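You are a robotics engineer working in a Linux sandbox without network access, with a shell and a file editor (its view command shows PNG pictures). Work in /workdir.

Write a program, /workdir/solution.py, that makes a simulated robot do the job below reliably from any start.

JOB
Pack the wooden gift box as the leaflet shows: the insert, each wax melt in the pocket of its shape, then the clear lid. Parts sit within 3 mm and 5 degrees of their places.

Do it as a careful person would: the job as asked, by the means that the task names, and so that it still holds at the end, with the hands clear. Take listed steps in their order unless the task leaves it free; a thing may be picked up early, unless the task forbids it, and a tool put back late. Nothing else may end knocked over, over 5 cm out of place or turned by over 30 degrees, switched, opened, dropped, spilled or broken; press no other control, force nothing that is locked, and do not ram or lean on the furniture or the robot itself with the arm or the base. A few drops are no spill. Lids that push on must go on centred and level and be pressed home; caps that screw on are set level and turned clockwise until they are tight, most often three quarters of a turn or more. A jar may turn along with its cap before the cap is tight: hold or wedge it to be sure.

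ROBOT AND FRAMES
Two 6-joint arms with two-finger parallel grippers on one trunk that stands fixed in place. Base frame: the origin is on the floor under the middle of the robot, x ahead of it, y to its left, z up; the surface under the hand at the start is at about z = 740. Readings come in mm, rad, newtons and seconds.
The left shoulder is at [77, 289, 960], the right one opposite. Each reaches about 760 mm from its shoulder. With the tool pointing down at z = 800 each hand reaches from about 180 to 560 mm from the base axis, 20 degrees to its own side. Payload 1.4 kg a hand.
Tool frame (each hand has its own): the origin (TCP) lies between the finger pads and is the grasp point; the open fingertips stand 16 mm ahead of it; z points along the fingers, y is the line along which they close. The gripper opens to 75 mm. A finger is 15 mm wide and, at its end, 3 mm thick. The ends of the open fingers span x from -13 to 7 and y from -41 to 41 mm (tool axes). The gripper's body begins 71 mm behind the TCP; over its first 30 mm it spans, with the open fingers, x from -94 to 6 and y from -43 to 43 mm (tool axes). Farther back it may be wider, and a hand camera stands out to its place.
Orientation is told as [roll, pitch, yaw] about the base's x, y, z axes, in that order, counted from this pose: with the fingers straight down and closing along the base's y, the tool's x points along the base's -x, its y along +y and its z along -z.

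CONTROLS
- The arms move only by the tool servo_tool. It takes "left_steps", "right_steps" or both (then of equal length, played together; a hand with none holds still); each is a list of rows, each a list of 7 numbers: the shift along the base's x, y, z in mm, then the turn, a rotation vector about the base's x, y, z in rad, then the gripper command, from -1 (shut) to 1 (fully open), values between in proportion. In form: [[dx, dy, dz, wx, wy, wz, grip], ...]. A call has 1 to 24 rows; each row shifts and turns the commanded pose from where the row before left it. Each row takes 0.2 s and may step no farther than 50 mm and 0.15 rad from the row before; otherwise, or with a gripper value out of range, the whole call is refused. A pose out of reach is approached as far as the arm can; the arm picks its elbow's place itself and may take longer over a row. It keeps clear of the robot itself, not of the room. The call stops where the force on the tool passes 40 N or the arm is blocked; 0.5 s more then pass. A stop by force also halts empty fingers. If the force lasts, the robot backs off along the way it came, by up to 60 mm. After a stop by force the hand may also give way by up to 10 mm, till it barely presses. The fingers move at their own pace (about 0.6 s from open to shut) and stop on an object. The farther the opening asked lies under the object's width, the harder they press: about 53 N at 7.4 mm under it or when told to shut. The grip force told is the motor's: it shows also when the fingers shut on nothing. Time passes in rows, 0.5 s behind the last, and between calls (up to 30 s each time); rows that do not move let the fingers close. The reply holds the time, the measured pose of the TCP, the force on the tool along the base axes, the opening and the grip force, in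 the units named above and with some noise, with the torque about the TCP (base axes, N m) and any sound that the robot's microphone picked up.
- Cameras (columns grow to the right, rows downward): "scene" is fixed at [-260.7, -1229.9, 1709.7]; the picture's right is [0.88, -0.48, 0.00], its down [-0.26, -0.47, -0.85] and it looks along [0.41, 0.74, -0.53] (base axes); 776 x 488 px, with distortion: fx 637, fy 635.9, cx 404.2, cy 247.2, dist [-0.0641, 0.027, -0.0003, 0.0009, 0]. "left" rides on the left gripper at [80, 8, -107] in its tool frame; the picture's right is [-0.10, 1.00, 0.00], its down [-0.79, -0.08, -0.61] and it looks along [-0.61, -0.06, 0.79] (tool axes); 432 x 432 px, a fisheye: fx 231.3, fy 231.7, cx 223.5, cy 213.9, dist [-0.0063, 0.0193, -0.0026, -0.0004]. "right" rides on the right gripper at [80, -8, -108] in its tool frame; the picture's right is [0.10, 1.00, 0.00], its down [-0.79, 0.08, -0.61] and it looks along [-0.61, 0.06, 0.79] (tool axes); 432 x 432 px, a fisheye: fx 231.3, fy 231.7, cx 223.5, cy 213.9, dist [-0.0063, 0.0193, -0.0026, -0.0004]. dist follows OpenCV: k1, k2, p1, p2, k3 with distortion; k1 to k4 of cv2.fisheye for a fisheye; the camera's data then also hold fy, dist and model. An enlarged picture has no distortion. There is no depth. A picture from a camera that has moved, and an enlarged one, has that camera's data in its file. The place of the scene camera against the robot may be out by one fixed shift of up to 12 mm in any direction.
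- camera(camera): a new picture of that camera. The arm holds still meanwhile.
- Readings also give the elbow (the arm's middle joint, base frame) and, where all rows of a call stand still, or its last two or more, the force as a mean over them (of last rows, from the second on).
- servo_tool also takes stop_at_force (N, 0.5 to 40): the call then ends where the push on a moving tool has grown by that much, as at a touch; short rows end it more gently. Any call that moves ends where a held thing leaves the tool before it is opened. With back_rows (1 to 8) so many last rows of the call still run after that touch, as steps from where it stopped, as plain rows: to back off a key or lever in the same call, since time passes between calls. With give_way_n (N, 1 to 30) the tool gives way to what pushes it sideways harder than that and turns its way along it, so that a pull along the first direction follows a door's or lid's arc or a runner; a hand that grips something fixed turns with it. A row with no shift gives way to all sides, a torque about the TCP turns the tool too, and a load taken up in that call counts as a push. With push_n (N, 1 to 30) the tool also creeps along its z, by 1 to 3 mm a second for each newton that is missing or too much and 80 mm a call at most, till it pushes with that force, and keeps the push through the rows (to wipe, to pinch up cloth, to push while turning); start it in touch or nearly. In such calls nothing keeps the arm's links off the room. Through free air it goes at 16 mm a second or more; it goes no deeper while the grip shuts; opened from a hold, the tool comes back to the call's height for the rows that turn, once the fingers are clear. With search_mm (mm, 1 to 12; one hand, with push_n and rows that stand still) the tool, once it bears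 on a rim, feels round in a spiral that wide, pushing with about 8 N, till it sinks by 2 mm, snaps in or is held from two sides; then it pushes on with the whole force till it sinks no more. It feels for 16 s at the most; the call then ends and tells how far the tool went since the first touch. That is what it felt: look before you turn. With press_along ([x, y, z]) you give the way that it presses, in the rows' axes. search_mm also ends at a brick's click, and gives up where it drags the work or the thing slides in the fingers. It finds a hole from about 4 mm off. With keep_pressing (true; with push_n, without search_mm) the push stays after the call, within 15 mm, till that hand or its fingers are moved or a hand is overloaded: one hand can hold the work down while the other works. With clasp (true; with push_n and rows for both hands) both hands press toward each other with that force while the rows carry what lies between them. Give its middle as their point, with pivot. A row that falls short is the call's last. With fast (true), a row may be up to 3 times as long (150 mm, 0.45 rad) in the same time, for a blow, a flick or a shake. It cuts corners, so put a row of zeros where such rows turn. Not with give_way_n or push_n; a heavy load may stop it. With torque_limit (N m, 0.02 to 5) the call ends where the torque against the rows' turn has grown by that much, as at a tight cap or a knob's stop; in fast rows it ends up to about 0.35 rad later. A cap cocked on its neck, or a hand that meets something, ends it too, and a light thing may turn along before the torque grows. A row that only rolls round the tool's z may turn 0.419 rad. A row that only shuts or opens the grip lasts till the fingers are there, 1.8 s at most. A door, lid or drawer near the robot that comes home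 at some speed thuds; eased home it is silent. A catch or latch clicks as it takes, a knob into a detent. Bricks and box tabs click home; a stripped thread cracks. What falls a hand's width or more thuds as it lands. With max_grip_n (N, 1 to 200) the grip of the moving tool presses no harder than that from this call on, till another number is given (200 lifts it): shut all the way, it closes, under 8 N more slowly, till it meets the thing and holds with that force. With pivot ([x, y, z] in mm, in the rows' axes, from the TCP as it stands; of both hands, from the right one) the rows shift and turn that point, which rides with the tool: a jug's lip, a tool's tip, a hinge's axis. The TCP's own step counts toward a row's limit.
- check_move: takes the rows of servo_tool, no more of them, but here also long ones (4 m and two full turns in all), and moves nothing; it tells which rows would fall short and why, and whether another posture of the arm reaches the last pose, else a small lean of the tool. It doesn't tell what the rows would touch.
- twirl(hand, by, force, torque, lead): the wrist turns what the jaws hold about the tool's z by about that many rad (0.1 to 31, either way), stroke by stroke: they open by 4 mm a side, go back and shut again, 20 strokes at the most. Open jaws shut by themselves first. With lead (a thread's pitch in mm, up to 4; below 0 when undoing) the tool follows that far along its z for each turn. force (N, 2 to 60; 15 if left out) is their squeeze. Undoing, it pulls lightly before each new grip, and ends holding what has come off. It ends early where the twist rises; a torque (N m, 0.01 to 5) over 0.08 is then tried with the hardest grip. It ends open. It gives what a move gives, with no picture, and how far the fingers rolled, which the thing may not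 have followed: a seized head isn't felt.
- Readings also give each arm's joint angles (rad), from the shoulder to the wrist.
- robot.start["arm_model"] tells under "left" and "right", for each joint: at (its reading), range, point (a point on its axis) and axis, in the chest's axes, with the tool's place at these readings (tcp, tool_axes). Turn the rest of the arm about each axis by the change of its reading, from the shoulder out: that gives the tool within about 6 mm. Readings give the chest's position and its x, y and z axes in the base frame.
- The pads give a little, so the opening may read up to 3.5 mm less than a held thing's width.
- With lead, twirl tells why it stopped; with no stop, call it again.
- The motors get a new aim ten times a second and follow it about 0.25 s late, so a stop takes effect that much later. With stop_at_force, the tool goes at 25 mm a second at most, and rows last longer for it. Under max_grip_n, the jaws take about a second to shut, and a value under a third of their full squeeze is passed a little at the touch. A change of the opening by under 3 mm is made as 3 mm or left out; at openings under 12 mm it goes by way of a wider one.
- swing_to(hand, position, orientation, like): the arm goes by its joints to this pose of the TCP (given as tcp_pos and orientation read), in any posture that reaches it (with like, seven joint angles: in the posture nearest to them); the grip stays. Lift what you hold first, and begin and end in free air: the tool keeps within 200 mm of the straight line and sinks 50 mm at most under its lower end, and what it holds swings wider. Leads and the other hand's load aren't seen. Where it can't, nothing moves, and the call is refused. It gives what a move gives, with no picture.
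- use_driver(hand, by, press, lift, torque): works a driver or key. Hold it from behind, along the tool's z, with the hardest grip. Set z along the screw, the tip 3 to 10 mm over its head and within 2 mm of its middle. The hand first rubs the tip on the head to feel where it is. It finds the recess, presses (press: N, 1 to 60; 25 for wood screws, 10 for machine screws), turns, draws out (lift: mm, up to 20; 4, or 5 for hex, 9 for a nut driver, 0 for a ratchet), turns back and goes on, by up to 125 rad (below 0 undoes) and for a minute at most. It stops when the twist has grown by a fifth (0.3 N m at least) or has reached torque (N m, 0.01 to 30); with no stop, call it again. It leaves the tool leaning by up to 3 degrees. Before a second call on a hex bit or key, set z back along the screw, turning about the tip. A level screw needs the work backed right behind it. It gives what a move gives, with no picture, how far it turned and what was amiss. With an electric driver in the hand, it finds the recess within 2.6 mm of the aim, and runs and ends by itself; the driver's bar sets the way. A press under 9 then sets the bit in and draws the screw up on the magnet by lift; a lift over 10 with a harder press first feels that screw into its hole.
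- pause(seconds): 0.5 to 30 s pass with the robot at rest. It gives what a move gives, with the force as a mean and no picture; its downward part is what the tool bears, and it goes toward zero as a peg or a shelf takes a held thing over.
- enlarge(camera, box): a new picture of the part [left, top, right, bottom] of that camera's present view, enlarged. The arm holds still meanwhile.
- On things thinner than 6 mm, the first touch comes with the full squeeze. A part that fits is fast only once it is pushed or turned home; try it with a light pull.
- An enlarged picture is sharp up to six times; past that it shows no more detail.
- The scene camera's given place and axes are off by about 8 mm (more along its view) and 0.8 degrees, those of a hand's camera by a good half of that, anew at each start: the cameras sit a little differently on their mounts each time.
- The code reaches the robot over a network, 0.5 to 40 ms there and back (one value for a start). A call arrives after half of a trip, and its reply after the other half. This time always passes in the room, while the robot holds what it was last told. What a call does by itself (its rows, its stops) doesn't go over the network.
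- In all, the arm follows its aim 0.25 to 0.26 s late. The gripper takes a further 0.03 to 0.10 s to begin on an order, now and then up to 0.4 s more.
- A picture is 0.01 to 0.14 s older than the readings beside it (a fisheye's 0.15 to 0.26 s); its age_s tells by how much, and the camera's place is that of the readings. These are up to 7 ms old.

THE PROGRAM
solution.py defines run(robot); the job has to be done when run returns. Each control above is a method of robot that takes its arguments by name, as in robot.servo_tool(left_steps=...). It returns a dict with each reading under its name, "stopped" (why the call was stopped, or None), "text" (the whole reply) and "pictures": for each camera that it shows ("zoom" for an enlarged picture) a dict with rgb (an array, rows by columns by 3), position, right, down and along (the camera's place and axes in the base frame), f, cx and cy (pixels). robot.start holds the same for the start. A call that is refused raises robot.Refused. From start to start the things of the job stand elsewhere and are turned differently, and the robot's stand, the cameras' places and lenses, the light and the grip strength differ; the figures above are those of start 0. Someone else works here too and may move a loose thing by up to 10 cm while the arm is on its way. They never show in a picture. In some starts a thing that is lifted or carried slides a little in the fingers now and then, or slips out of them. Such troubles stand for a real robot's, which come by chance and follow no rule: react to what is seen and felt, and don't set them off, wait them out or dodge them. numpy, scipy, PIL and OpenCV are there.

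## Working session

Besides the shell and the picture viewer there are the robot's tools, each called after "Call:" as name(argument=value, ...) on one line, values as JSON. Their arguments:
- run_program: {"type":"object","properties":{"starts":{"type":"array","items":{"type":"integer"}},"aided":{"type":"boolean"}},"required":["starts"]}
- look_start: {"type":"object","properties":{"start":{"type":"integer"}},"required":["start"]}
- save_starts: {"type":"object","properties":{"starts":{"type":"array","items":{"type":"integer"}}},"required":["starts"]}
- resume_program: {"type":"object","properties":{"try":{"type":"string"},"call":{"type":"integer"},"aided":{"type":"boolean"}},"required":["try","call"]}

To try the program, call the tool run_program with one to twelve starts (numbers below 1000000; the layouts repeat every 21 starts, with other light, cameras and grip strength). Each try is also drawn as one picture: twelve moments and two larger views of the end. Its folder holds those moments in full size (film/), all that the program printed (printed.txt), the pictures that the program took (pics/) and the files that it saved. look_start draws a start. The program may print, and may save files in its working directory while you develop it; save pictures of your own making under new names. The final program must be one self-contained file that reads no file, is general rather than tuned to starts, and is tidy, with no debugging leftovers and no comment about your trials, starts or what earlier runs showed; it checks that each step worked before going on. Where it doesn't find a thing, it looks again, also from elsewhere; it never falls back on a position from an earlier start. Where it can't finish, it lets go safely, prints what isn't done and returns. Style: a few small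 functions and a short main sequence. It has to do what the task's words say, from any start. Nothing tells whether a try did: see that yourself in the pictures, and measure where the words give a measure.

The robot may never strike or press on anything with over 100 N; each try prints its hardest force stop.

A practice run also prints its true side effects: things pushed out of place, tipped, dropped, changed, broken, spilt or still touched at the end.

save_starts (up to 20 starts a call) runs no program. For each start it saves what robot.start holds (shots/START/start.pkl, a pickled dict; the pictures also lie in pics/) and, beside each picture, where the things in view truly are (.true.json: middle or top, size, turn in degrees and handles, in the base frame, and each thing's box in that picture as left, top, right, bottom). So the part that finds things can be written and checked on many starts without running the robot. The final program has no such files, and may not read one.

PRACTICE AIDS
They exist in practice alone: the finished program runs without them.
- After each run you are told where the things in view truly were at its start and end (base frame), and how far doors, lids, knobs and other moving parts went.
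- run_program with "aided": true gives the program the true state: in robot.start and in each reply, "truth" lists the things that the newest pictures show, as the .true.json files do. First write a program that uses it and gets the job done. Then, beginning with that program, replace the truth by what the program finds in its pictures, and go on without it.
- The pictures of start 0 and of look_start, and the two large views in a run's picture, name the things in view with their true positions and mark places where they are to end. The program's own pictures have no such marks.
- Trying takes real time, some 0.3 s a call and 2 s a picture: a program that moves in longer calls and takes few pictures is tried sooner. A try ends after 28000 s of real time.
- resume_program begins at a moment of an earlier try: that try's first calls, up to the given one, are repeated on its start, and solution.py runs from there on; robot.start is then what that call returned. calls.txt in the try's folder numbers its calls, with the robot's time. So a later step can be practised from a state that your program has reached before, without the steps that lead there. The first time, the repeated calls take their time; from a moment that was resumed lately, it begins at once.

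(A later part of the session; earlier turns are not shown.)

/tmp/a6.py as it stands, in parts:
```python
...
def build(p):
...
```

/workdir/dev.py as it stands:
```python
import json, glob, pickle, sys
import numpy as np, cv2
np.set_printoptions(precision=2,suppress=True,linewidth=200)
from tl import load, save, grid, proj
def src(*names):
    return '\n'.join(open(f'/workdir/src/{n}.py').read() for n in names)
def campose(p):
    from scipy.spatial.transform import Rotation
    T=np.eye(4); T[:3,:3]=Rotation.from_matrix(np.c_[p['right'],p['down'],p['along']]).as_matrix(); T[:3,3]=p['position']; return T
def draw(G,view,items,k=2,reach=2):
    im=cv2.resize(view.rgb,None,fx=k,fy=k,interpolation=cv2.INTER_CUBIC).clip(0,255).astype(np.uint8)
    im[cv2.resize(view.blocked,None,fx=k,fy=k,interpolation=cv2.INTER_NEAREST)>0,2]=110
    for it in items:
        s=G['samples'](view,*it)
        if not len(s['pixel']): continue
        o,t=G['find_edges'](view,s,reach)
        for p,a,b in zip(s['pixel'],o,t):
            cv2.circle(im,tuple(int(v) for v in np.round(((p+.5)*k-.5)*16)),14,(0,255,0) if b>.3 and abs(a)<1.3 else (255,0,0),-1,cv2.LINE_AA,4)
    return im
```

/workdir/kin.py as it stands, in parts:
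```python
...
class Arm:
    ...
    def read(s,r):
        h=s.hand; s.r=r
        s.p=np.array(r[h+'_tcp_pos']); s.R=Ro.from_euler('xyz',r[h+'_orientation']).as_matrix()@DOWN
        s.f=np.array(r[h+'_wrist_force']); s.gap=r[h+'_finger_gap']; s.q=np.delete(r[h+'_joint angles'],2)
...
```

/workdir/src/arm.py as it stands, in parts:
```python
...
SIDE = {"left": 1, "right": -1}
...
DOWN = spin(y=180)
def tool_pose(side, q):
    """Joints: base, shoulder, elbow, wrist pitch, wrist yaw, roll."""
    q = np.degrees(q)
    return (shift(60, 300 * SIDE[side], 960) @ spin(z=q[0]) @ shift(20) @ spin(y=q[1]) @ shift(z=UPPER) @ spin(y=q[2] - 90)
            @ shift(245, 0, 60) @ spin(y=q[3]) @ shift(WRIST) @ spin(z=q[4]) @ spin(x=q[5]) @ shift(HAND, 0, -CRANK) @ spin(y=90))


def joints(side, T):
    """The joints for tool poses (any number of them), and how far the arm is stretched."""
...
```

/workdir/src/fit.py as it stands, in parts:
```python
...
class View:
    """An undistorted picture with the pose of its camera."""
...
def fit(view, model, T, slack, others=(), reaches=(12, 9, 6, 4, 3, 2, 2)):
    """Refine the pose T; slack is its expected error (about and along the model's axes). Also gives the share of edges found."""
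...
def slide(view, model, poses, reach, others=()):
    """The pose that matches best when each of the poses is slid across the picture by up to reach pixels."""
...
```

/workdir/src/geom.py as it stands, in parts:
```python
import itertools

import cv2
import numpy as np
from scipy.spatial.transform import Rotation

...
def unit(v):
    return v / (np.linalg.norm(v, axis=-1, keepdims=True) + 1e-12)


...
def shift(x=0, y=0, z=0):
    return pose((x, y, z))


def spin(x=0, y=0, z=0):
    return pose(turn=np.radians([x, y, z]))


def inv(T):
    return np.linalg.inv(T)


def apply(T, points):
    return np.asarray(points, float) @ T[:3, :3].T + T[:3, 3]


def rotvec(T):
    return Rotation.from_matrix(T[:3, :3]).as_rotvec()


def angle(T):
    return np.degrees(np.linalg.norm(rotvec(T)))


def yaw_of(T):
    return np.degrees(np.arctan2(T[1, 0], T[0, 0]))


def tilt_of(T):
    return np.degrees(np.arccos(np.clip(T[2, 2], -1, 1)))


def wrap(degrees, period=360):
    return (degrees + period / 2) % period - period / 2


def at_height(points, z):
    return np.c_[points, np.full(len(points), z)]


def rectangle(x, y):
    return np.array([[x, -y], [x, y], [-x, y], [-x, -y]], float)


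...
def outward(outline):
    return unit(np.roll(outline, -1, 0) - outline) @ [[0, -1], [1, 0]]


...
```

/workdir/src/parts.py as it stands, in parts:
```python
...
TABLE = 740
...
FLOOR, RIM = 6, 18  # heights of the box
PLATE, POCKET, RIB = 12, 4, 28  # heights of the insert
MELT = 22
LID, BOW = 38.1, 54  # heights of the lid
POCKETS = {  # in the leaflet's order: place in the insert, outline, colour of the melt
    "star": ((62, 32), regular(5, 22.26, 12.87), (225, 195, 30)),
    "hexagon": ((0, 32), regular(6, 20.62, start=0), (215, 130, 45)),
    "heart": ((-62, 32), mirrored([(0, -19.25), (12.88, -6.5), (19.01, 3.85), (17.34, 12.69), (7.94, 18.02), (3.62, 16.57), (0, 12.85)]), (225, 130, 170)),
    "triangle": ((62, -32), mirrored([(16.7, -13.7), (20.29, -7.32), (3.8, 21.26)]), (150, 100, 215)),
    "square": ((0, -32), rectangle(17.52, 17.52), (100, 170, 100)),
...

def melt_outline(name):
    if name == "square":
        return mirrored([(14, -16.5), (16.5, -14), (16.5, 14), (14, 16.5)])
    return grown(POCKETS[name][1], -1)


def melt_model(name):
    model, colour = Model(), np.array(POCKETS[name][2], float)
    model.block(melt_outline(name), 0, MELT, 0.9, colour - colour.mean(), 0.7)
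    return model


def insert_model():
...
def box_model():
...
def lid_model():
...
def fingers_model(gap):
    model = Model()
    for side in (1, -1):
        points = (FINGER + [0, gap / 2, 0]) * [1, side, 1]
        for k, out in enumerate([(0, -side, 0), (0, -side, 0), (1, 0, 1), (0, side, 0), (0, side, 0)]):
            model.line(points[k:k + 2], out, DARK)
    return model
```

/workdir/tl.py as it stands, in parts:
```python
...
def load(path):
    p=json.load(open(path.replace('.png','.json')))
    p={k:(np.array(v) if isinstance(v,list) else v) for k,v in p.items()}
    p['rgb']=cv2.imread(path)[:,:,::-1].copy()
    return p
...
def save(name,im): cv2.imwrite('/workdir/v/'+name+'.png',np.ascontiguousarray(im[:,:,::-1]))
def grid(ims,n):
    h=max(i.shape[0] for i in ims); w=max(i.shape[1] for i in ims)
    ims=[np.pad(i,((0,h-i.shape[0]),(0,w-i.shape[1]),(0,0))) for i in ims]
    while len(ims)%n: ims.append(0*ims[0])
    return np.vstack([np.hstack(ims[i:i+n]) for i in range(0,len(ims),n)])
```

```bash
cd /workdir && cat > src/things.py <<'EOF'


class Thing:
    """A part of the job. Its pose is kept relative to its holder: a hand, another thing or the table (None)."""

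    def __init__(self, name, model, solids, turns, pinches=(), base=None, place=None, depth=0, squeeze=25):
        self.name, self.model, self.solids = name, model, solids
        self.turns = [spin(z=k * 360 / turns) for k in range(turns)]
        self.base, self.place, self.depth, self.squeeze = base, place, depth, squeeze
        self.grips = [(finger_pose(tip, heading + flip, lean), width, lean)
                      for tip, heading, width in pinches for flip in (0, 180) for lean in range(0, 51, 3)]
        self.outline, self.height = solids[0]
        self.large = np.abs(self.outline).max() > 50
        self.holder = self.local = None

    @property
    def pose(self):
        return self.holder.pose @ self.local if self.holder else self.local

    @pose.setter
    def pose(self, T):
        self.local = inv(self.holder.pose) @ T if self.holder else T

    def pass_to(self, holder):
        T, self.holder = self.pose, holder
        self.pose = T

    def corners(self):
        return apply(self.pose, np.r_[at_height(self.outline, 0), at_height(self.outline, self.height)])

    def rim(self):
        """Points round the foot, in the thing's own frame."""
        ends = at_height(self.outline, 0)
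        return np.concatenate(np.linspace(ends, np.roll(ends, -1, 0), 10 if self.large else 2, endpoint=False))

    def distances(self, points):
        """For each solid, how far the points lie outside it."""
        p = apply(inv(self.pose), points)
        return [np.maximum((p[..., :2] @ outward(outline).T - (outline * outward(outline)).sum(1)).max(-1), p[..., 2] - top)
                for outline, top in self.solids]

    def goal(self):
        """The nearest of the poses in which the thing is packed."""
        return min((self.base.pose @ self.place @ turn for turn in self.turns), key=lambda T: angle(inv(T) @ self.pose))

    def misfit(self):
        """How far the worst corner is off sideways, and the lowest and highest corner's height over its place."""
        corners = at_height(self.outline, 0)
        off = apply(inv(self.goal()) @ self.pose, corners) - corners
        return np.linalg.norm(off[:, :2], axis=1).max(), off[:, 2].min(), off[:, 2].max()


def finger_pose(tip, heading, lean):
    """The tool's pose for pads centred over the tip point and reaching down to it."""
    rise = 7 * np.cos(np.radians(lean)) + 7.5 * np.sin(np.radians(lean))
    return shift(*tip) @ shift(z=rise) @ spin(z=heading) @ spin(y=-lean) @ DOWN @ shift(1, 0, -9)


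def stable_pinches(hull, z):
    """Ways to pinch a convex outline between one of its flats and what lies across from it."""
    for a, b, n in zip(hull, np.roll(hull, -1, 0), outward(hull)):
        depth, along = (a - hull) @ n, unit(b - a)
        across = hull[depth > depth.max() - 0.4].mean(0)
        if (b - a) @ along > 7 and a @ along + 1 < across @ along < b @ along - 1:
            yield (*(across + n * depth.max() / 2), z), np.degrees(np.arctan2(along[1], along[0])), depth.max()


def make_things():
    box = Thing("box", box_model(), [(rectangle(106, 73), RIM)], 2)
    by_rib, by_pockets = ((0, 0, PLATE + 3), 0, 4), ((-32.5, -37, POCKET + 1.5), 90, 31)
    insert = Thing("insert", insert_model(), [(rectangle(95, 62), PLATE), (rectangle(40, 2), RIB)], 1,
                   [by_rib, by_pockets], box, shift(z=FLOOR), RIM - FLOOR, 50)
    melts = []
    for name, (place, _, _) in POCKETS.items():
        hull = melt_outline(name)[ConvexHull(melt_outline(name)).vertices]
        melts.append(Thing(name, melt_model(name), [(hull, MELT)], TURNS.get(name, 1), stable_pinches(hull, 10.5),
                           insert, shift(*place, POCKET), PLATE - POCKET))
    lid = Thing("lid", lid_model(), [(rectangle(106, 73), LID), (rectangle(38, 15), BOW)], 2,
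                [((0, 0, LID + 3), 0, 18)], box, shift(z=FLOOR), RIM - FLOOR, 40)
    return box, insert, melts, lid
EOF
python3 - <<'EOF'
s=open('/workdir/src/parts.py').read()
s=s.replace('''

def melt_outline''','''TURNS = {"star": 5, "hexagon": 6, "triangle": 3, "square": 4}  # ways round in which a melt fits


def melt_outline''',1).replace('}\nTURNS','}\nTURNS')
open('/workdir/src/parts.py','w').write(s)
s=open('/workdir/src/geom.py').read()
s=s.replace("import itertools\n\n","").replace("from scipy.spatial.transform","from scipy.spatial import ConvexHull\nfrom scipy.spatial.transform")
s=s.replace('''def wrap(''','''def levelled(T, z):
    return shift(*T[:2, 3], z) @ spin(z=yaw_of(T))


def wrap(''')
open('/workdir/src/geom.py','w').write(s)
EOF
cat > src/hand.py <<'EOF'


LIMITS = np.array([[-2, -0.6, 0.3, -1.45, -1.45, -1.97], [2, 1.95, 2.9, 1.45, 1.45, 1.97]])
REACH = 505
FRICTION = np.array([4.5, 20, 10, 18, 14, 12]) / 1000  # how far each joint trails its command (rad)
SAG = np.array([0, 0, -9, 2, 0, 2]) / 1000
BACKLASH = np.array([3.5, 2, 3, 3.5, 4, 4]) / 1000
FINE = np.array([1, 1.2, 1.8, 2.5, 3, 5]) / 1000  # joint errors that aren't worth a move


def camera_pose(picture):
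    T = shift(*picture["position"])
    T[:3, :3] = Rotation.from_matrix(np.c_[picture["right"], picture["down"], picture["along"]]).as_matrix()
    return T


def hand_points(gap):
    """Points on the fingers (first left, then right), the gripper's body and its camera, in the tool frame."""
    finger = np.array([(6.5, 0, 16), (-5, 0, 16), (6.5, 3, 16), (-5, 3, 16), (6.5, 5, 6), (-13, 4, 6), (6.5, 7, -4), (-22, 0, -4),
                       (6.5, 11, -20), (-35, 6, -20), (6.5, 0, -71), (6.5, 32, -71), (-40, 32, -71), (-80, 0, -71)]) + [0, gap / 2, 0]
    body = [(x, y, -71) for x in (6, -94) for y in (-60, 60)]
    camera = [(x, y, z) for x in (68, 92) for y in (-20, 20) for z in (-95, -119)]
    return finger, finger * [1, -1, 1], np.array(body, float), np.array(camera, float)


class Stopped(Exception):
    """A step went wrong and has to be begun again."""


class Hand:
    """An arm and its camera. The pose is that of the motors, corrected for joint offsets and backlash."""

    def __init__(self, robot, side):
        self.robot, self.side, self.lens = robot, side, robot.start["pictures"][side]
        self.aim = self.reading(robot.start)
        self.motors, self.gap, self.grip = joints(side, self.aim)[0], robot.start[side + "_finger_gap"], 1
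        self.mount = self.told_mount = inv(self.aim) @ camera_pose(self.lens)
        self.play, self.sag, self.friction = np.zeros(6), SAG.copy(), FRICTION.copy()
        self.offsets, self.doubt = np.zeros(6), np.diag([10, 15, 20, 30, 30, 45]) ** 2 / 1e6

    def reading(self, reply):
        T = shift(*reply[self.side + "_tcp_pos"])
        T[:3, :3] = Rotation.from_euler("xyz", reply[self.side + "_orientation"]).as_matrix()
        return T @ DOWN

    def note(self, T):
        motors = joints(self.side, T)[0]
        self.play, self.motors = np.clip(self.play + motors - self.motors, -BACKLASH, BACKLASH), motors

    @property
    def links(self):
        return self.motors - self.play + self.offsets

    @property
    def pose(self):
        return tool_pose(self.side, self.links)

    def send(self, poses, **options):
        """Command the poses, one a row."""
        steps = zip([self.aim, *poses], poses)
        rows = [[*(B[:3, 3] - A[:3, 3]).tolist(), *rotvec(B @ inv(A)).tolist(), self.grip] for A, B in steps]
        self.aim = poses[-1]
        for k in range(0, len(rows), 24):
            reply = self.robot.servo_tool(**{self.side + "_steps": rows[k:k + 24]}, **options)
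            self.note(self.reading(reply))
            self.gap = reply[self.side + "_finger_gap"]
            if reply["stopped"]:
                self.aim = self.reading(reply)
                raise Stopped(reply["stopped"])

    def move(self, goal, step=20, straight=True, learn=False):
        """Go to the goal, with each joint's command leading by its friction and backlash."""
        path = way(self.side, self.pose, goal, step, straight)
        change = path[-1] - self.links
        turn = np.sign(change) * (np.abs(change) > FINE)
        motors = np.where(turn, path - self.offsets + turn * BACKLASH, self.motors)
        lead = self.sag + turn * self.friction
        self.send([tool_pose(self.side, q + lead) for q in [*motors, motors[-1], motors[-1]]])
        if learn:
            short = np.abs(turn) * (motors[-1] - self.motors)
            self.sag = np.clip(self.sag + 0.35 * short, SAG - FRICTION, SAG + FRICTION)
            self.friction = np.clip(self.friction + 0.3 * turn * short, 0.7 * FRICTION, 1.4 * FRICTION)

    def settle(self, goal, within=0.7, tries=5):
        for _ in range(tries):
            self.move(goal, 6, learn=True)
            off = inv(goal) @ self.pose
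            if np.linalg.norm(off[:3, 3]) < within and angle(off) < 0.7:
                break

    def open(self, gap):
        self.grip = float(np.clip(gap / 37.5 - 1, -1, 1))
        self.send([self.aim] * 2)

    def shut(self, force):
        self.grip = -1
        self.send([self.aim] * 6, max_grip_n=force)

    def zoom(self, box):
        """An enlarged picture, taken with the arm at rest and with the gripper marked as blocking it."""
        for _ in range(3):
            before = self.pose
            picture = self.robot.enlarge(camera=self.side, box=[int(v) for v in box])["pictures"]["zoom"]
            self.note(camera_pose(picture) @ inv(self.told_mount))
            if np.linalg.norm((self.pose - before)[:3, 3]) < 1:
                break
        view = View(picture, self.pose @ self.mount)
        for points in hand_points(self.gap - 1.5)[:3]:
            cv2.fillConvexPoly(view.blocked, cv2.convexHull(view.pixels(apply(self.pose, points)).round().astype(np.int32)), 1)
        view.blocked = cv2.dilate(view.blocked, np.ones((5, 5), np.uint8))
        return view

    def look(self, points, margin=12):
        """A picture that covers the points as far as the lens allows."""
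        p = apply(inv(self.pose @ self.mount), points)
        bend = np.arctan2(np.linalg.norm(p[:, :2], axis=1), p[:, 2])
        pixels = self.lens["f"] * bend[:, None] * unit(p[:, :2]) + [self.lens["cx"], self.lens["cy"]]
        low = np.clip(pixels.min(0) - margin, [45, 15], [330, 230])
        return self.zoom([*low, *np.clip(pixels.max(0) + margin, low + 50, [400, 290])])

    def find_fingers(self):
        """Measure where the camera sits from the fingertips in its picture."""
        view, model = self.zoom([130, 120, 320, 260]), fingers_model(self.gap)
        view.blocked[:] = 0
        T = slide(view, model, [self.pose @ shift(z=z) for z in (-5, 0, 5)], 30)
        T, found = fit(view, model, shift(*T[:3, 3] - self.pose[:3, 3]) @ self.pose, [0.02] * 3 + [4] * 3, reaches=(8, 6, 4, 3, 2, 2))
        if found > 0.5:
            self.mount = inv(T) @ view.camera
        return found > 0.5

    def calibrate(self, seen, height):
        """Correct the joint offsets by a thing that is known to lie level at this height; gives the thing's corrected pose."""
        relative = inv(self.pose) @ seen
        poses = [tool_pose(self.side, self.links + d) @ relative for d in np.eye(7, 6, -1) * 1e-4]
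        miss = np.array([[T[0, 2], T[1, 2], T[2, 3] - height] for T in poses])
        J, doubt = (miss[1:] - miss[0]).T / 1e-4, self.doubt + np.eye(6) * 0.002 ** 2
        gain = doubt @ J.T @ inv(J @ doubt @ J.T + np.diag([0.007, 0.007, 1]) ** 2)
        self.offsets, self.doubt = self.offsets - gain @ miss[0], doubt - gain @ J @ doubt
        return self.pose @ relative


def way(side, A, B, step, straight):
    """Joint angles from pose A to pose B that start and end gently: along a straight line, or joint by joint."""
    a, b = joints(side, np.array([A, B]))[0]
    turn = np.linalg.norm(rotvec(B @ inv(A))) if straight else np.abs(b - a) @ [1, 0, 0, 0, 1, 1] + abs((b - a)[1:4].sum())
    count = int(max(np.linalg.norm((B - A)[:3, 3]) / step, turn / 0.08, np.abs(b - a).max() / 0.12)) + 1
    shares = (1 - np.cos(np.linspace(0, np.pi, count + 1))) / 2
    if not straight:
        return a + shares[:, None] * (b - a)
    poses = [pose(A[:3, 3] + s * (B - A)[:3, 3], s * rotvec(B @ inv(A))) @ pose(turn=rotvec(A)) for s in shares]
    return joints(side, np.array(poses))[0]
EOF
cat > src/plan.py <<'EOF'


# ---------------------------------------------------------------- choosing grips


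def clearances(points, things):
    """The least distance of each set of points (last but one axis) from each solid of the things."""
    return np.array([d.min(-1) for thing in things if thing.pose is not None for d in thing.distances(points)]
                    + [np.full(points.shape[:-2], 999)])


def placed(poses, points):
    return points @ np.swapaxes(poses[..., :3, :3], -1, -2) + poses[..., None, :3, 3]


def strain(side, poses):
    """How awkward the tool poses are for the arm; endless where they are out of its reach."""
    q, stretch = joints(side, poses)
    within = (stretch < REACH) & (q > LIMITS[0]).all(-1) & (q < LIMITS[1]).all(-1)
    camera = placed(poses, np.array([[80, 0, -107]]))[..., 0, 0]
    return np.where(within, ((stretch - 480).clip(0) / 25) ** 2 + ((150 - camera).clip(0) / 20) ** 2 + (q[..., 5] / 2.5) ** 2, np.inf)


def grip_costs(part, poses, others=None):
    """The cost of holding the part at each pose, by each arm, with each grip; with others, their being in the way counts."""
    grips, widths, leans = map(np.array, zip(*part.grips))
    tools = np.array(poses)[:, None] @ grips
    cost = (leans / 45) ** 4 + np.stack([strain(side, tools) for side in SIDE], 1)
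    if others:
        points = placed(tools, np.array([np.concatenate(hand_points(opening(width))) for width in widths]))
        cost += (((5 - clearances(points, others)).clip(0) / 3) ** 3).sum(0).clip(0, 1000)[:, None]
    return cost


def opening(width):
    return width + 14


def free_poses(part, box, others):
    """Poses on the table in which the part and the fingers have room, and how crowded they are."""
    x, y = box.home[:2, 3]
    xs, ys = (np.arange(-140, 1, 20), np.arange(-260, 261, 20)) if part.large else (np.arange(-215, -110, 20), np.arange(-240, 241, 30))
    poses = np.array([shift(x + dx, y + dy, TABLE) @ spin(z=yaw) for dx in xs for dy in ys for yaw in range(0, 360, 15)])
    room = clearances(placed(poses, np.r_[part.rim(), part.rim() / 2]), others).min(0)
    need = 15 if part.large else 25
    return poses[room > need / 2], ((need - room[room > need / 2]).clip(0) / 5) ** 2


def plan(part, box, others):
    """The arm and grip to take the part with, and where to put it: into its place (None), or down for another grip."""
    start = grip_costs(part, [part.pose], others)[0]
    end = grip_costs(part, [part.base.pose @ part.place @ turn for turn in part.turns], others)
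    end, turn = end.min(0), end.argmin(0)
    cost, spot = start + end, None
    if cost.min() > end.min() + 3:
        poses, crowding = free_poses(part, box, others)
        between = grip_costs(part, poses)
        onward = (between + end).min((1, 2)) + crowding + np.linalg.norm(poses[:, :3, 3] - part.pose[:3, 3], axis=1) / 400
        both = start + between + onward[:, None, None] + 1.5
        if both.size and both.min() < cost.min():
            best = np.unravel_index(both.argmin(), both.shape)[0]
            cost, spot = both[best], poses[best]
    arm, grip = np.unravel_index(cost.argmin(), cost.shape)
    return cost.min(), list(SIDE)[arm], part.grips[grip], part.turns[turn[arm, grip]], spot
EOF
cat > /tmp/p1.py <<'EOF'
import sys,time; sys.path.insert(0,'/workdir')
from dev import *
exec(src('geom','fit','parts','arm','things','hand','plan'))
def truth(n):
    tr={}
    for c in('scene','left','right'):
        for v in json.load(open(f'/workdir/shots/{n}/pics/000_{c}.true.json')).values():
            if isinstance(v,list):
                for t in v: tr[t['name']]=t
    return tr
def world(n):
    box,ins,melts,lid=make_things(); tr=truth(n)
    for t in [box,ins,*melts,lid]:
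        m=[v for k,v in tr.items() if (t.name+' wax' in k) or (t.name=='box' and 'gift' in k) or (t.name in('insert','lid') and t.name in k)]
        if m: t.pose=shift(*m[0]['centre'][:2],740)@spin(z=m[0]['yaw'])
    box.home=box.pose
    return box,ins,melts,lid
def head(T): return np.degrees(np.arctan2(-T[0,1],T[1,1]))
if __name__=='__main__':
  for m in make_things()[2]: print(m.name,[(round(head(g)),round(w)) for g,w,l in m.grips if l==0])
  for n in range(20):
    box,ins,melts,lid=world(n); al=[box,ins,*melts,lid]
    if box.pose is None or ins.pose is None: continue
    out='%2d'%n; t0=time.time()
    for p in al[1:]:
        if p.pose is None: continue
        if p.name=='star' and box.pose[0,3]>640: box.pose=shift(-40)@box.pose
        if p.name=='lid': box.pose=shift(min(0,530-box.pose[0,3]))@box.pose
        out+=' | '+p.name[:3]
        for k in range(4):
            c,side,(g,w,l),turn,spot=plan(p,box,[t for t in al if t is not p])
            to=spot if spot is not None else p.base.pose@p.place@turn
            out+=' %s%d(%d>%d)%.0f'%(side[0],l,head(p.pose@g),head(to@g),c)
            p.pose=to
            if spot is None: break
        p.pass_to(p.base)
    print(out,'%.1f'%(time.time()-t0))
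EOF
python3 /tmp/p1.py
```

```text
star [(72, 37), (-108, 37), (144, 37), (-36, 37), (-144, 37), (36, 37), (-72, 37), (108, 37), (0, 37), (180, 37)]
hexagon [(60, 34), (-120, 34), (120, 34), (-60, 34), (180, 34), (0, 34), (-120, 34), (60, 34), (-60, 34), (120, 34), (0, 34), (180, 34)]
heart [(-45, 33), (135, 33), (45, 33), (-135, 33), (101, 35), (-79, 35), (180, 35), (0, 35), (-101, 35), (79, 35)]
triangle [(120, 33), (-60, 33), (-120, 33), (60, 33), (0, 33), (180, 33)]
square [(-90, 33), (90, 33), (0, 33), (180, 33), (90, 33), (-90, 33), (180, 33), (0, 33)]
drop [(-103, 28), (77, 28), (-69, 28), (111, 28), (0, 40), (180, 40), (69, 28), (-111, 28), (103, 28), (-77, 28)]
 0 | ins r0(84>-45)4 r36(45>90)2 | sta r24(29>17)1 | hex r33(29>29)2 | hea r36(-65>45)2 | tri r12(25>29)1 | squ r18(-12>0)1 | dro l27(-94>-12)2 | lid l42(-89>-89)3 0.8
 1 | ins r0(-2>-89)1 | sta r15(17>18)1 | hex r21(58>29)1 | hea r27(76>10)2 | tri r0(-33>30)1 | squ r6(-26>0)1 | dro r15(95>-12)1 | lid l42(-5>-89)2 0.2
 2 | ins r15(-5>-30)4 l36(-30>-89)2 | sta l36(26>-17)2 | hex l30(28>-30)2 | hea l0(17>-89)3 l27(0>-45)2 | tri l24(-18>-29)1 | squ l27(-92>0)2 | dro l15(-29>-89)1 | lid l24(1>-89)0 1.0
 3 | ins r0(88>-45)3 r24(45>90)1 | sta r18(17>18)1 | hex r24(63>29)1 | hea r30(-67>45)2 | tri r6(23>29)1 | squ r12(-14>0)1 | dro l12(-48>-12)1 | lid l33(1>-89)1 0.7
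 4 | ins r9(88>-45)5 r42(44>90)3 | sta r27(74>17)2 | hex r33(59>29)2 | hea l33(-74>-45)2 | tri r15(87>30)1 | squ r24(13>0)1 | dro r39(-56>90)3 | lid l36(-7>-89)1 0.7
 5 | ins r3(90>-30)61 l45(-30>0)59 | sta r45(49>18)3 | hex l45(-32>-30)5 | hea l45(-82>10)4 | tri r33(21>29)2 | squ l39(-11>0)2 | dro l27(-18>-21)1 | lid l33(15>-89)1 0.7
 6 | ins r45(90>0)59 | sta r42(18>18)3 | hex l42(-28>-30)4 | hea l39(-95>-10)3 | tri r30(78>29)2 | squ l33(-43>0)2 | dro l27(-92>12)2 | lid l30(-9>-89)1 0.2
 7 | ins r21(10>-30)59 r36(59>0)58 | sta l0(-7>-30)4 r39(41>17)2 | hex r42(28>30)4 | hea l45(-60>-10)3 | tri r27(31>29)1 | squ r33(7>0)2 | dro l33(-40>-21)2 | lid l36(-3>-89)1 1.1
 8 | ins r36(87>0)58 | sta r39(65>18)2 | hex r42(49>29)4 | hea l15(-62>14)5 l48(-64>10)5 | tri r27(3>30)2 | squ r33(32>0)2 | dro r0(-50>44)3 l30(-66>-21)2 | lid l36(0>-89)1 1.0
 9 | ins l39(-2>-89)2 | sta r15(65>54)1 | hex l15(-48>-29)1 | hea l6(-152>45)2 | tri l12(-38>-30)1 | squ l3(-90>0)1 | dro l0(-151>21)2 | lid l9(15>-89)0 0.2
10 | ins r3(-83>74)3 r24(-15>90)1 | sta r18(10>17)1 | hex l30(-31>-30)2 | hea l27(-55>-45)1 | tri r24(33>29)1 | squ r12(82>0)1 | dro r24(100>-12)2 | lid l33(5>-89)1 0.8
11 | ins r12(0>120)5 l45(-59>-89)3 | sta l36(0>-17)2 | hex l30(-46>-29)2 | hea l27(-42>-45)1 | tri l24(-76>-30)1 | squ l18(-28>0)1 | dro l12(46>-21)1 | lid l24(-9>-89)0 0.7
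12 | ins r0(75>-45)4 r36(45>90)2 | sta r24(15>17)1 | hex r30(47>29)2 | hea r36(-13>45)2 | tri r18(59>29)1 | squ r18(-10>0)1 | dro r0(82>-15)3 r24(87>12)1 | lid l42(-2>-89)3 1.2
13 | ins r0(84>-45)5 r42(44>90)3 | sta r27(-7>17)2 | hex r33(62>29)2 | hea l39(-136>10)3 | tri r15(19>30)1 | squ r24(-3>0)1 | dro l0(-68>44)3 l21(-57>-12)1 | lid l36(-86>-90)2 1.4
14 | ins r18(6>-45)4 l42(-45>-89)2 | sta l36(-33>-17)2 | hex l30(-26>-29)2 | hea r0(73>-30)3 l27(-30>-45)1 | tri l24(-91>-30)1 | squ l18(-88>0)1 | dro l15(6>-89)1 | lid l24(-5>-89)0 1.1
16 | ins l33(-5>-89)2 | sta l30(6>-17)2 | hex l27(-36>-30)1 | hea l30(-98>45)3 | tri l18(-14>-29)1 | squ l12(-80>0)1 | dro l9(-5>-21)1 | lid l15(1>-89)0 0.2
17 | ins r12(12>-30)5 l45(-30>-89)3 | sta r33(52>18)2 | hex l33(-19>-30)2 | hea l30(-113>-10)2 | tri r21(-14>30)1 | squ l24(-99>0)1 | dro l24(46>-89)2 | lid l30(7>-89)1 0.7
18 | ins r24(90>-15)59 l21(-15>0)56 | sta l39(29>-17)3 | hex l36(-53>-30)3 | hea l0(-72>14)4 l33(-85>-10)2 | tri l27(-20>-30)1 | squ l24(-47>0)1 | dro l0(61>-59)3 l18(8>-21)1 | lid l24(0>-89)0 1.6
19 | ins r24(1>-45)59 r36(44>0)57 | sta r39(16>18)2 | hex r42(64>29)4 | hea l45(-91>-10)4 | tri r27(34>30)1 | squ r33(-12>0)2 | dro l30(-86>-12)2 | lid l36(3>-89)1 0.7
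```

```bash
cd /workdir && python3 - <<'EOF'
s=open('src/things.py').read()
s=s.replace('''        self.outline, self.height''','''        self.outline, self.height''')
open('src/things.py','w').write(s)
s=open('src/plan.py').read()
s=s.replace('''    end = grip_costs(part, [part.base.pose @ part.place @ turn for turn in part.turns], others)
    end, turn = end.min(0), end.argmin(0)
''','''    end = end_costs(part, part.base.pose, [thing for thing in others if thing is not box])
    end, turn = end.min(0), end.argmin(0)
''').replace('''def plan(''','''def end_costs(part, base, others):
    """Held by its thin rib, the insert would hide the box from the camera."""
    cost = grip_costs(part, [base @ part.place @ turn for turn in part.turns], others)
    return np.where([width > 5 for _, width, _ in part.grips], cost, np.inf)


def plan(''')
open('src/plan.py','w').write(s)
EOF
cat > src/steps.py <<'EOF'


# ---------------------------------------------------------------- the steps

PARK = {side: shift(290, 390 * sign, 940) @ spin(z=-15 * sign) @ DOWN for side, sign in SIDE.items()}


class Job:
    def __init__(self, robot):
        self.hands = {side: Hand(robot, side) for side in SIDE}
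        self.box, self.insert, self.melts, self.lid = make_things()
        self.things = [self.box, self.insert, *self.melts, self.lid]

    def others(self, *parts):
        return [thing for thing in self.things if thing not in parts and thing.pose is not None]

    def measure(self, hand, view, thing, off=8, loose=False):
        """Fit the thing to the picture within some mm of where it is expected. A loose thing may lie tilted."""
        expected, eye = thing.pose, view.camera[:3, 3]
        level = not loose and thing.holder is not hand
        others = [(other.model, other.pose) for other in self.others(thing)]
        turns = [spin(z=a * off * (0.3 if thing.large else 1)) for a in (-1, -0.5, 0, 0.5, 1)]
        slid = slide(view, thing.model, [expected @ turn for turn in turns], view.f * off / np.linalg.norm(expected[:3, 3] - eye), others)
        if level:
            slid[:3, 3] = eye + (slid[:3, 3] - eye) * (expected[2, 3] - eye[2]) / (slid[2, 3] - eye[2])
            slid = levelled(slid, expected[2, 3])
        slack = (6, 6, 8, 5, 5, 5) if not level else (3, 3, 5, 8, 8, 8) if thing.large else (1, 1, 10, 8, 8, 2.5)
        T, found = max((fit(view, thing.model, T, slack, others) for T in (expected, slid)), key=lambda result: result[1])
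        if found < 0.5:
            return False
        if level and thing.large and tilt_of(T) < 6:
            T = hand.calibrate(T, TABLE + (FLOOR if thing.holder or thing is self.box.holder else 0))
            view.camera = hand.pose @ hand.mount
        thing.pose = T
        return True

    def travel(self, hand, goal):
        """Go to the goal, high enough to pass over everything."""
        load = [thing for thing in self.things if thing.holder is hand]
        points = np.concatenate([*hand_points(hand.gap), *(apply(thing.local, thing.rim()) for thing in load)])
        for top in min(hand.pose[2, 3], goal[2, 3]) + np.arange(0, 151, 10):
            A, B = (shift(z=max(0, top - T[2, 3])) @ T for T in (hand.pose, goal))
            path = np.array([tool_pose(hand.side, q) for q in way(hand.side, A, B, 15, False)])
            if clearances(placed(path, points), self.others(*load)).min() > 14:
                break
        for T, straight in ((A, True), (B, False), (goal, True)):
            if np.abs(T - hand.pose).max() > 4 or not straight:
                hand.move(T, 12 if straight else 22, straight)

    def park(self, hand):
        if np.linalg.norm((hand.pose - PARK[hand.side])[:3, 3]) > 30:
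            hand.move(shift(z=max(0, 860 - hand.pose[2, 3])) @ hand.pose)
            self.travel(hand, PARK[hand.side])

    def use(self, side):
        """The hand of that side, with the other one out of its way."""
        for hand in self.hands.values():
            if hand.side != side:
                self.park(hand)
        return self.hands[side]

    def check(self, hand, thing, off=8, loose=False):
        """Look at the thing; it counts as lost if it isn't there."""
        for margin in (3 * off, 6 * off):
            if self.measure(hand, hand.look(thing.corners(), margin), thing, off, loose):
                return
            off *= 2
        thing.holder = thing.local = None
        raise Stopped(f"the {thing.name} isn't where it was")

    def pick(self, hand, part, grip, width):
        hand.open(opening(width))
        self.travel(hand, shift(z=45) @ part.pose @ grip)
        planned = part.pose
        self.check(hand, part, 14)
        if np.linalg.norm((part.pose - planned)[:3, 3]) > 30 or angle(inv(planned) @ part.pose) > 15:
            raise Stopped(f"the {part.name} has moved")
        hand.settle(shift(z=18) @ part.pose @ grip, 2)
        for _ in range(3):
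            self.check(hand, part, 5)
            if np.linalg.norm((part.pose @ grip - hand.pose)[:3, 3]) < 1.8:
                break
            hand.settle(part.pose @ grip, 1)
        hand.shut(part.squeeze)
        if abs(hand.gap - width) > 6:
            raise Stopped(f"the fingers missed the {part.name}")
        part.pass_to(hand)
        hand.move(shift(z=20) @ hand.pose, 6)
        self.check(hand, part, 5)

    def let_go(self, hand, part):
        part.pass_to(None)
        hand.open(hand.gap + 12)
        hand.move(shift(z=30) @ hand.pose, 6)
        self.check(hand, part, 6, loose=True)

    def put_down(self, hand, part, spot):
        self.travel(hand, shift(z=25) @ spot @ inv(part.local))
        self.check(hand, part, 5)
        hand.settle(spot @ inv(part.local), 1.5, 2)
        self.let_go(hand, part)

    def sight(self, hand, part, off):
        """Measure the part and what it goes into in one picture."""
        guide = self.box if part is self.insert else self.insert
        around = apply(part.pose, at_height(rectangle(55, 55), 0))
        view = hand.look(np.r_[part.corners(), around])
        if not self.measure(hand, view, part, 4, loose=True):
            self.check(hand, part, 8, loose=True)
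        if not self.measure(hand, view, guide, off):
            self.check(hand, guide, 2 * off)
        return part.misfit()

    def put_in(self, hand, part, turn):
        self.travel(hand, part.base.pose @ part.place @ turn @ shift(z=part.depth + 22) @ inv(part.local))
        for attempt in range(14):
            aside, low, high = self.sight(hand, part, 5 if attempt else 14)
            if high < part.depth - 2.5:
                return self.let_go(hand, part)
            ready = aside < 1.2 + 0.05 * attempt and part.depth < low and high < part.depth + 9
            hand.settle(part.goal() @ shift(z=0.5 if ready else part.depth + 4.5) @ inv(part.local), tries=2 if ready else 5)
        raise Stopped(f"the {part.name} doesn't go in")

    def pack(self, part):
        for _ in range(8):
            try:
                self.search([part])
                cost, side, (grip, width, _), turn, spot = plan(part, self.box, self.others(part))
                hand = self.use(side)
                self.pick(hand, part, grip, width)
                if spot is not None:
                    self.put_down(hand, part, spot)
                    continue
                self.put_in(hand, part, turn)
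                aside, low, high = self.sight(hand, part, 5)
                if aside < 3 and high < 2.5:
                    return self.join(part)
            except Stopped as trouble:
                print(trouble)
                self.recover()
        return False

    def join(self, part):
        """From now on the part moves with the insert, which the camera follows best."""
        (self.box if part is self.insert else part).pass_to(self.insert)
        return True
EOF
cat > tools/dbg.py <<'EOF'


# ================================================================ dev harness (not part of the final program)
import pickle, time, traceback
np.set_printoptions(precision=1, suppress=True, linewidth=200)
LOG = open('log.txt', 'w'); REC = []; STATE = dict(n=0, truth=[], t=0)
def log(*a): print(*a, file=LOG, flush=True)
class Spy:
    def __init__(s, robot): s.r = robot; s.start = robot.start; s.Refused = robot.Refused
    def __getattr__(s, name):
        def call(**k):
            r = getattr(s.r, name)(**k); STATE['n'] += 1
            if r.get('truth'): STATE['truth'] = r['truth']
            STATE['t'] = r.get('time_s', STATE['t']); STATE['last'] = r
            if r.get('stopped'): log('   !!STOP', r['stopped'])
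            for line in str(r.get('text', '')).split('\n'):
                if any(w in line.lower() for w in ('sound', 'thud', 'click', 'hear', 'short', 'keeps clear')): log('   !!', line[:200])
            return r
        return call
def truth_of(name):
    key = {'box': 'gift box', 'insert': 'insert', 'lid': 'ribboned lid'}.get(name, name + ' wax')
    for t in STATE['truth']:
        if key in t['name']: return t
def tstr(name):
    t = truth_of(name)
    return '' if not t else 'true %s z%s yaw %s tilt %s' % (t['centre'][:2], t['foot_top_z'][0], t['yaw'], t['tilt'])
def pstr(T): return '%s yaw %.1f tilt %.1f' % (T[:3, 3], yaw_of(T), tilt_of(T))
_fit = fit
def fit(view, model, T, *a, **k):
    r = _fit(view, model, T, *a, **k); STATE.setdefault('found', []).append(r[1]); STATE['fit'] = r; return r
def hook(cls, name, before=None, after=None):
    f = getattr(cls, name)
    def g(*a, **k):
        if before: before(*a, **k)
        r = f(*a, **k)
        if after: after(r, *a, **k)
        return r
    setattr(cls, name, g)
def m0(job, hand, view, thing, *a, **k):
    STATE['found'] = []
    REC.append(dict(n=STATE['n'], name=thing.name, camera=view.camera.copy(), prior=thing.pose.copy(), hand=hand.pose, gap=hand.gap, side=hand.side, args=(a, k),
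                    motors=hand.motors.copy(), play=hand.play.copy(), offsets=hand.offsets.copy(), mount=hand.mount, held=thing.holder is hand,
                    others=[(o.name, o.pose) for o in job.others(thing)], truth=STATE['truth']))
def m1(r, job, hand, view, thing, *a, **k):
    REC[-1].update(ok=r, pose=thing.pose.copy(), found=STATE['found'], after=view.camera.copy())
    log('  #%d %s %s %s f%d' % (STATE['n'], thing.name, 'ok' if r else 'FAIL', '/'.join('%.2f' % f for f in STATE['found']), view.f), pstr(thing.pose), tstr(thing.name))
hook(Job, 'measure', m0, m1)
hook(Job, 'sight', None, lambda r, *a, **k: log('  misfit %.1f %.1f %.1f' % r, apply(inv(a[2].goal()), a[2].pose[:3, 3]), np.degrees(rotvec(inv(a[2].goal()) @ a[2].pose))))
for nm in ('pick', 'put_in', 'put_down', 'let_go', 'pack', 'drag'):
    if hasattr(Job, nm): hook(Job, nm, lambda *a, nm=nm, **k: log('%s #%d t%.0f' % (nm.upper(), STATE['n'], STATE['t']), *[getattr(x, 'name', getattr(x, 'side', '')) for x in a[1:]]))
hook(Hand, 'settle', lambda h, *a, **k: STATE.update(n0=STATE['n']), lambda r, h, goal, *a, **k: log('  settle x%d' % (STATE['n'] - STATE['n0']), (h.pose - goal)[:3, 3], '%.1fdeg' % angle(inv(goal) @ h.pose), 'F', np.array(STATE['last'][h.side + '_wrist_force'])))
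hook(Hand, 'shut', None, lambda r, h, *a: log('  shut gap', h.gap, STATE['last'][h.side + '_gripper_force']))
hook(Hand, 'find_fingers', None, lambda r, h: log('fingers', h.side, '%.2f' % STATE['fit'][1], (h.mount @ inv(h.told_mount))[:3, 3]))
_plan = plan
def plan(part, *a):
    r = _plan(part, *a); G = part.pose @ r[2][0]
    log(' plan cost %.1f %s width %.0f lean %d head %.0f' % (r[0], r[1], r[2][1], r[2][2], np.degrees(np.arctan2(-G[0, 1], G[1, 1]))), '' if r[4] is None else 'via ' + pstr(r[4])); return r
_run = run
def run(robot):
    t0 = time.process_time()
    try: _run(Spy(robot))
    except Exception: log(traceback.format_exc()); print(traceback.format_exc()[-600:])
    log('END calls %d sim %.0f cpu %.0f' % (STATE['n'], STATE['t'], time.process_time() - t0))
    pickle.dump(REC, open('rec.pkl', 'wb'))
EOF
cat > /tmp/main.py <<'EOF'

    def recover(self):
        raise RuntimeError("recover")

    def search(self, wanted):
        if any(t.pose is None for t in wanted): raise RuntimeError("search")


def run(robot):
    job = Job(robot)
    for t in robot.start['truth']: STATE['truth'].append(t)
    first = list(robot.start['truth'])
    for hand in job.hands.values():
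        hand.find_fingers()
    for side, sign in SIDE.items():
        hand = job.use(side) if side == 'right' else job.hands[side]
        for x, lean in ((300, 0), (440, 10)):
            hand.move(shift(x, 170 * sign, 930) @ spin(y=-lean) @ DOWN, 22, False)
            view = hand.zoom([45, 15, 400, 290]); first += STATE['truth']
            REC.append(dict(n=STATE['n'], name='survey', camera=view.camera, blocked=view.blocked))
    STATE['truth'] = first
    for thing in job.things:
        t = truth_of(thing.name)
        thing.pose = shift(*t['centre'][:2], TABLE) @ spin(z=t['yaw'])
    job.box.home = job.box.pose
    job.check(hand, job.insert, 25)
    for part in [job.insert, *job.melts]:
        print(part.name, job.pack(part))
EOF
cat > build.sh <<'EOF'
#!/bin/sh
# usage: build.sh main-file [nodbg]
cd /workdir; cat src/geom.py src/fit.py src/parts.py src/things.py src/arm.py src/hand.py src/plan.py src/steps.py $1 > solution.py
[ -z "$2" ] && cat tools/dbg.py >> solution.py
python3 -m py_compile solution.py
EOF
chmod +x build.sh; ./build.sh /tmp/main.py; python3 /tmp/p1.py | cut -c1-60 | tail -19
```

```text
 0 | ins r21(84>0)1 | sta r24(29>17)1 | hex r33(29>29)2 | he
 1 | ins r9(88>0)0 | sta r15(17>18)1 | hex r21(58>29)1 | hea
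 2 | ins r45(84>0)3 | sta l36(26>-17)2 | hex l30(28>-30)1 | 
 3 | ins r18(88>0)1 | sta r18(17>18)1 | hex r24(63>29)1 | he
 4 | ins r27(88>0)1 | sta r27(74>17)1 | hex r33(59>29)1 | he
 5 | ins r3(90>-30)4 l45(-30>0)2 | sta r45(49>18)3 | hex l45
 6 | ins r45(90>0)3 | sta r42(18>18)2 | hex l42(-28>-30)3 | 
 7 | ins r21(10>-30)3 r36(59>0)1 | sta l0(-7>-30)4 r39(41>17
 8 | ins r36(87>0)2 | sta r39(65>18)2 | hex r42(49>29)3 | he
 9 | ins r15(88>0)0 | sta r15(65>54)1 | hex l15(-48>-29)1 | 
10 | ins r18(97>0)1 | sta r18(10>17)1 | hex l30(-31>-30)1 | 
11 | ins r12(0>45)2 l27(-45>0)0 | sta l36(0>-17)1 | hex l30(
12 | ins r21(75>0)0 | sta r24(15>17)1 | hex r30(47>29)1 | he
13 | ins r27(84>0)1 | sta r27(-7>17)1 | hex r33(62>29)1 | he
14 | ins r45(96>0)3 | sta l36(-33>-17)1 | hex l30(-26>-29)1 
16 | ins r0(84>-15)2 l15(-15>0)0 | sta l30(6>-17)1 | hex l27
17 | ins r36(101>0)1 | sta r33(52>18)1 | hex l33(-19>-30)1 |
18 | ins r24(90>-15)3 l21(-15>0)0 | sta l39(29>-17)2 | hex l
19 | ins r24(1>-45)3 r36(44>0)1 | sta r39(16>18)2 | hex r42(
```

Call:
run_program(starts=[1], aided=true)

```text
start 1: the program ran to its end; ended at 45 s after 30 calls; force stops 0; side effects: none; picture: runs/009_start1/film.png
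truly, at the start (base frame, mm): cream box insert middle [515.0, -271.0, 754.0], turned -2.0 degrees; pink heart wax melt middle [311.0, 11.0, 751.0], turned -24.0 degrees; orange hexagon wax melt middle [343.0, 131.0, 751.0], turned 179.0 degrees; yellow star wax melt middle [388.0, 18.0, 751.0], turned 54.0 degrees; blue drop wax melt middle [372.0, -93.0, 751.0], turned 18.0 degrees; green square wax melt middle [366.0, -290.0, 751.0], turned 154.0 degrees; purple triangle wax melt middle [362.0, -212.0, 751.0], turned 86.0 degrees; clear ribboned lid middle [498.0, 144.0, 767.0], turned -5.0 degrees; wooden gift box middle [518.0, -75.0, 749.0], turned -90.0 degrees; mould funnel middle [373.0, 315.0, 754.0], turned -80.0 degrees; pink mould half middle [478.0, 320.0, 786.0], turned -70.0 degrees; yellow mould band middle [343.0, 415.0, 746.0], turned -99.0 degrees
truly, at the end (base frame, mm): cream box insert middle [513.0, -272.0, 754.0], turned 1.0 degrees; pink heart wax melt middle [311.0, 11.0, 751.0], turned -24.0 degrees; orange hexagon wax melt middle [343.0, 131.0, 751.0], turned 179.0 degrees; yellow star wax melt middle [388.0, 18.0, 751.0], turned 54.0 degrees; blue drop wax melt middle [372.0, -93.0, 751.0], turned 18.0 degrees; green square wax melt middle [366.0, -290.0, 751.0], turned 154.0 degrees; purple triangle wax melt middle [362.0, -212.0, 751.0], turned 86.0 degrees; clear ribboned lid middle [498.0, 144.0, 767.0], turned -5.0 degrees; yellow mould band middle [343.0, 415.0, 746.0], turned -99.0 degrees; mould funnel middle [373.0, 315.0, 754.0], turned -80.0 degrees; red mould band middle [343.0, 515.0, 746.0], turned -85.0 degrees; wooden gift box middle [518.0, -75.0, 749.0], turned -90.0 degrees; pink mould half middle [478.0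, 320.0, 786.0], turned -70.0 degrees; steel mould foot middle [458.0, 465.0, 757.0], turned -90.0 degrees; blue mould band middle [373.0, 615.0, 746.0], turned -78.0 degrees; pink mould half middle [478.0, 605.0, 786.0], turned 75.0 degrees
stopped in row 7 (right hand): the held thing left the tool; the commanded pose is now the measured one
 left the tool; the commanded pose is now the measured one

During handling of the above exception, another exception occurred:

Traceback (most recent call last):
  File "solution.py", line 919, in run
    try: _run(Spy(robot))
         ~~~~^^^^^^^^^^^^
  File "solution.py", line 858, in run
    print(part.name, job.pack(part))
                     ~~~~~~~~^^^^^^
  File "solution.py", line 893, in g
    r = f(*a, **k)
  File "solution.py", line 824, in pack
    self.recover()
    ~~~~~~~~~~~~^^
  File "solution.py", line 833, in recover
    raise RuntimeError("recover")
RuntimeError: recover
```

```bash
cd /workdir && head -30 runs/009_start1/log.txt; cat > show.py <<'EOF'
"""show.py RUN n1 n2 ... : draw the recorded fits of these calls"""
import sys; sys.path.insert(0,'/workdir')
from dev import *
exec(src('geom','fit','parts','things','arm','hand'))
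def models():
    b,i,m,l=make_things(); return {t.name:t.model for t in [b,i,*m,l]}
def recs(run): return pickle.load(open(glob.glob(f'/workdir/runs/{run}*')[0]+'/rec.pkl','rb'))
def viewof(run,r):
    p=load(glob.glob(f'/workdir/runs/{run}*')[0]+'/pics/%03d_zoom.png'%r['n']); v=View(p,r.get('after',r['camera']))
    if 'hand' in r:
        for pts in hand_points(r['gap']-1.5)[:3]:
            cv2.fillConvexPoly(v.blocked,cv2.convexHull(v.pixels(apply(v.camera@inv(r['mount']),pts)).round().astype(np.int32)),1)
        v.blocked=cv2.dilate(v.blocked,np.ones((5,5),np.uint8))
    return v
if __name__=='__main__':
    run=sys.argv[1]; R=recs(run); M=models(); ims=[]; args=sys.argv[2:]; k=1
    if args[0]=='big': k=2; args=args[1:]
    for n in map(int,args):
        rs=[r for r in R if r['n']==n]
        if not rs or 'pose' not in rs[0]: ims.append(load(glob.glob(f'/workdir/runs/{run}*')[0]+'/pics/%03d_zoom.png'%n)['rgb']); continue
        v=viewof(run,rs[-1]); fix=lambda r,T: v.camera@inv(r['after'])@T
        ims.append(draw(globals(),v,[(M[r['name']],fix(r,r['pose']),[(M[o],T) for o,T in r['others']]) for r in rs],k=k))
    save('f',grid(ims,min(len(ims),4//k)))
EOF
ls runs/009_start1/pics
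```

```text
fingers left 0.90 [-1.   0.3 -1.1]
fingers right 0.98 [ 0.1 -0.1 -0.5]
  #15 insert ok 0.89/0.89 f174 [ 518.8 -270.5  740. ] yaw 0.7 tilt 0.0 true [515.0, -271.0] z740.0 yaw -2.0 tilt 0
PACK #15 t20 insert
 plan cost 0.4 right width 31 lean 9 head 91 
PICK #15 t20 right insert  
  #19 insert ok 0.93/0.94 f228 [ 518.7 -270.4  740.7] yaw 0.8 tilt 0.2 true [515.0, -271.0] z740.0 yaw -2.0 tilt 0
  settle x5 [0.  0.4 0.2] 0.3deg F [ 6.6  0.3 -2.1]
  #25 insert ok 0.96/0.97 f269 [ 519.1 -269.   740.1] yaw 0.9 tilt 0.1 true [515.0, -271.0] z740.0 yaw -2.0 tilt 0
  settle x2 [ 0.6 -0.8  0.1] 0.4deg F [ 0.6 -1.6  3.5]
  #28 insert ok 0.96/0.96 f266 [ 518.9 -269.1  740.1] yaw 1.2 tilt 0.1 true [515.0, -271.0] z740.0 yaw -2.0 tilt 0
  shut gap 30.9 45.4
   !!STOP stopped in row 7 (right hand): the held thing left the tool; the commanded pose is now the measured one
Traceback (most recent call last):
  File "solution.py", line 814, in pack
    self.pick(hand, part, grip, width)
    ~~~~~~~~~^^^^^^^^^^^^^^^^^^^^^^^^^
  File "solution.py", line 893, in g
    r = f(*a, **k)
  File "solution.py", line 772, in pick
    hand.move(shift(z=20) @ hand.pose, 6)
    ~~~~~~~~~^^^^^^^^^^^^^^^^^^^^^^^^^^^^
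  File "solution.py", line 541, in move
    self.send([tool_pose(self.side, q + lead) for q in [*motors, motors[-1], motors[-1]]])
    ~~~~~~~~~^^^^^^^^^^^^^^^^^^^^^^^^^^^^^^^^^^^^^^^^^^^^^^^^^^^^^^^^^^^^^^^^^^^^^^^^^^^^^
  File "solution.py", line 532, in send
    raise Stopped(reply["stopped"])
<run_path>.Stopped: stopped in row 7 (right hand): the held thing left the tool; the commanded pose is now the measured one

During handling of the above exception, another exception occurred:
000_left.json
000_left.png
000_right.json
000_right.png
000_scene.json
000_scene.png
001_zoom.json
001_zoom.png
002_zoom.json
002_zoom.png
004_zoom.json
004_zoom.png
007_zoom.json
007_zoom.png
014_zoom.json
014_zoom.png
017_zoom.json
017_zoom.png
018_zoom.json
018_zoom.png
023_zoom.json
023_zoom.png
031_zoom.json
031_zoom.png
034_zoom.json
034_zoom.png
```

```bash
cd /workdir && python3 - <<'EOF'
s=open('tools/dbg.py').read()
s=s.replace("STATE['n'] += 1\n","STATE['n'] += 1; STATE['z'] = STATE.get('z', -1) + (name == 'enlarge')\n").replace("dict(n=STATE['n'], name=thing.name","dict(n=STATE['n'], z=STATE['z'], name=thing.name")
open('tools/dbg.py','w').write(s)
s=open('show.py').read()
s=s.replace("p=load(glob.glob(f'/workdir/runs/{run}*')[0]+'/pics/%03d_zoom.png'%r['n'])","p=load(zooms(run)[r['z']])").replace("def viewof","def zooms(run): return sorted(glob.glob(glob.glob(f'/workdir/runs/{run}*')[0]+'/pics/*_zoom.png'),key=lambda f:int(f.split('/')[-1].split('_')[0]))\ndef viewof")
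s=s.replace("""load(glob.glob(f'/workdir/runs/{run}*')[0]+'/pics/%03d_zoom.png'%n)['rgb']""","load(zooms(run)[rs[0]['z']])['rgb']")
open('show.py','w').write(s)
s=open('/tmp/main.py').read().replace("n=STATE['n'], name='survey'","n=STATE['n'], z=STATE['z'], name='survey'"); open('/tmp/main.py','w').write(s)
from dev import *
save('f',grid([load(f'runs/009_start1/pics/{n:03d}_zoom.png')['rgb'] for n in (4,7,17,34)],4))
EOF
cat runs/009_start1/calls.txt | tail -12; ls runs/009_start1/film
```

```text
19 29.4 s enlarge
20 31.7 s servo_tool
21 33.0 s servo_tool
22 34.4 s servo_tool
23 35.7 s servo_tool
24 37.0 s servo_tool
25 37.0 s enlarge
26 39.1 s servo_tool
27 40.4 s servo_tool
28 40.4 s enlarge
29 42.9 s servo_tool
30 45.4 s servo_tool
00_0s.png
01_6s.png
02_6s.png
03_13s.png
04_20s.png
05_27s.png
06_27s.png
07_32s.png
08_37s.png
09_43s.png
10_43s.png
11_45s.png
```

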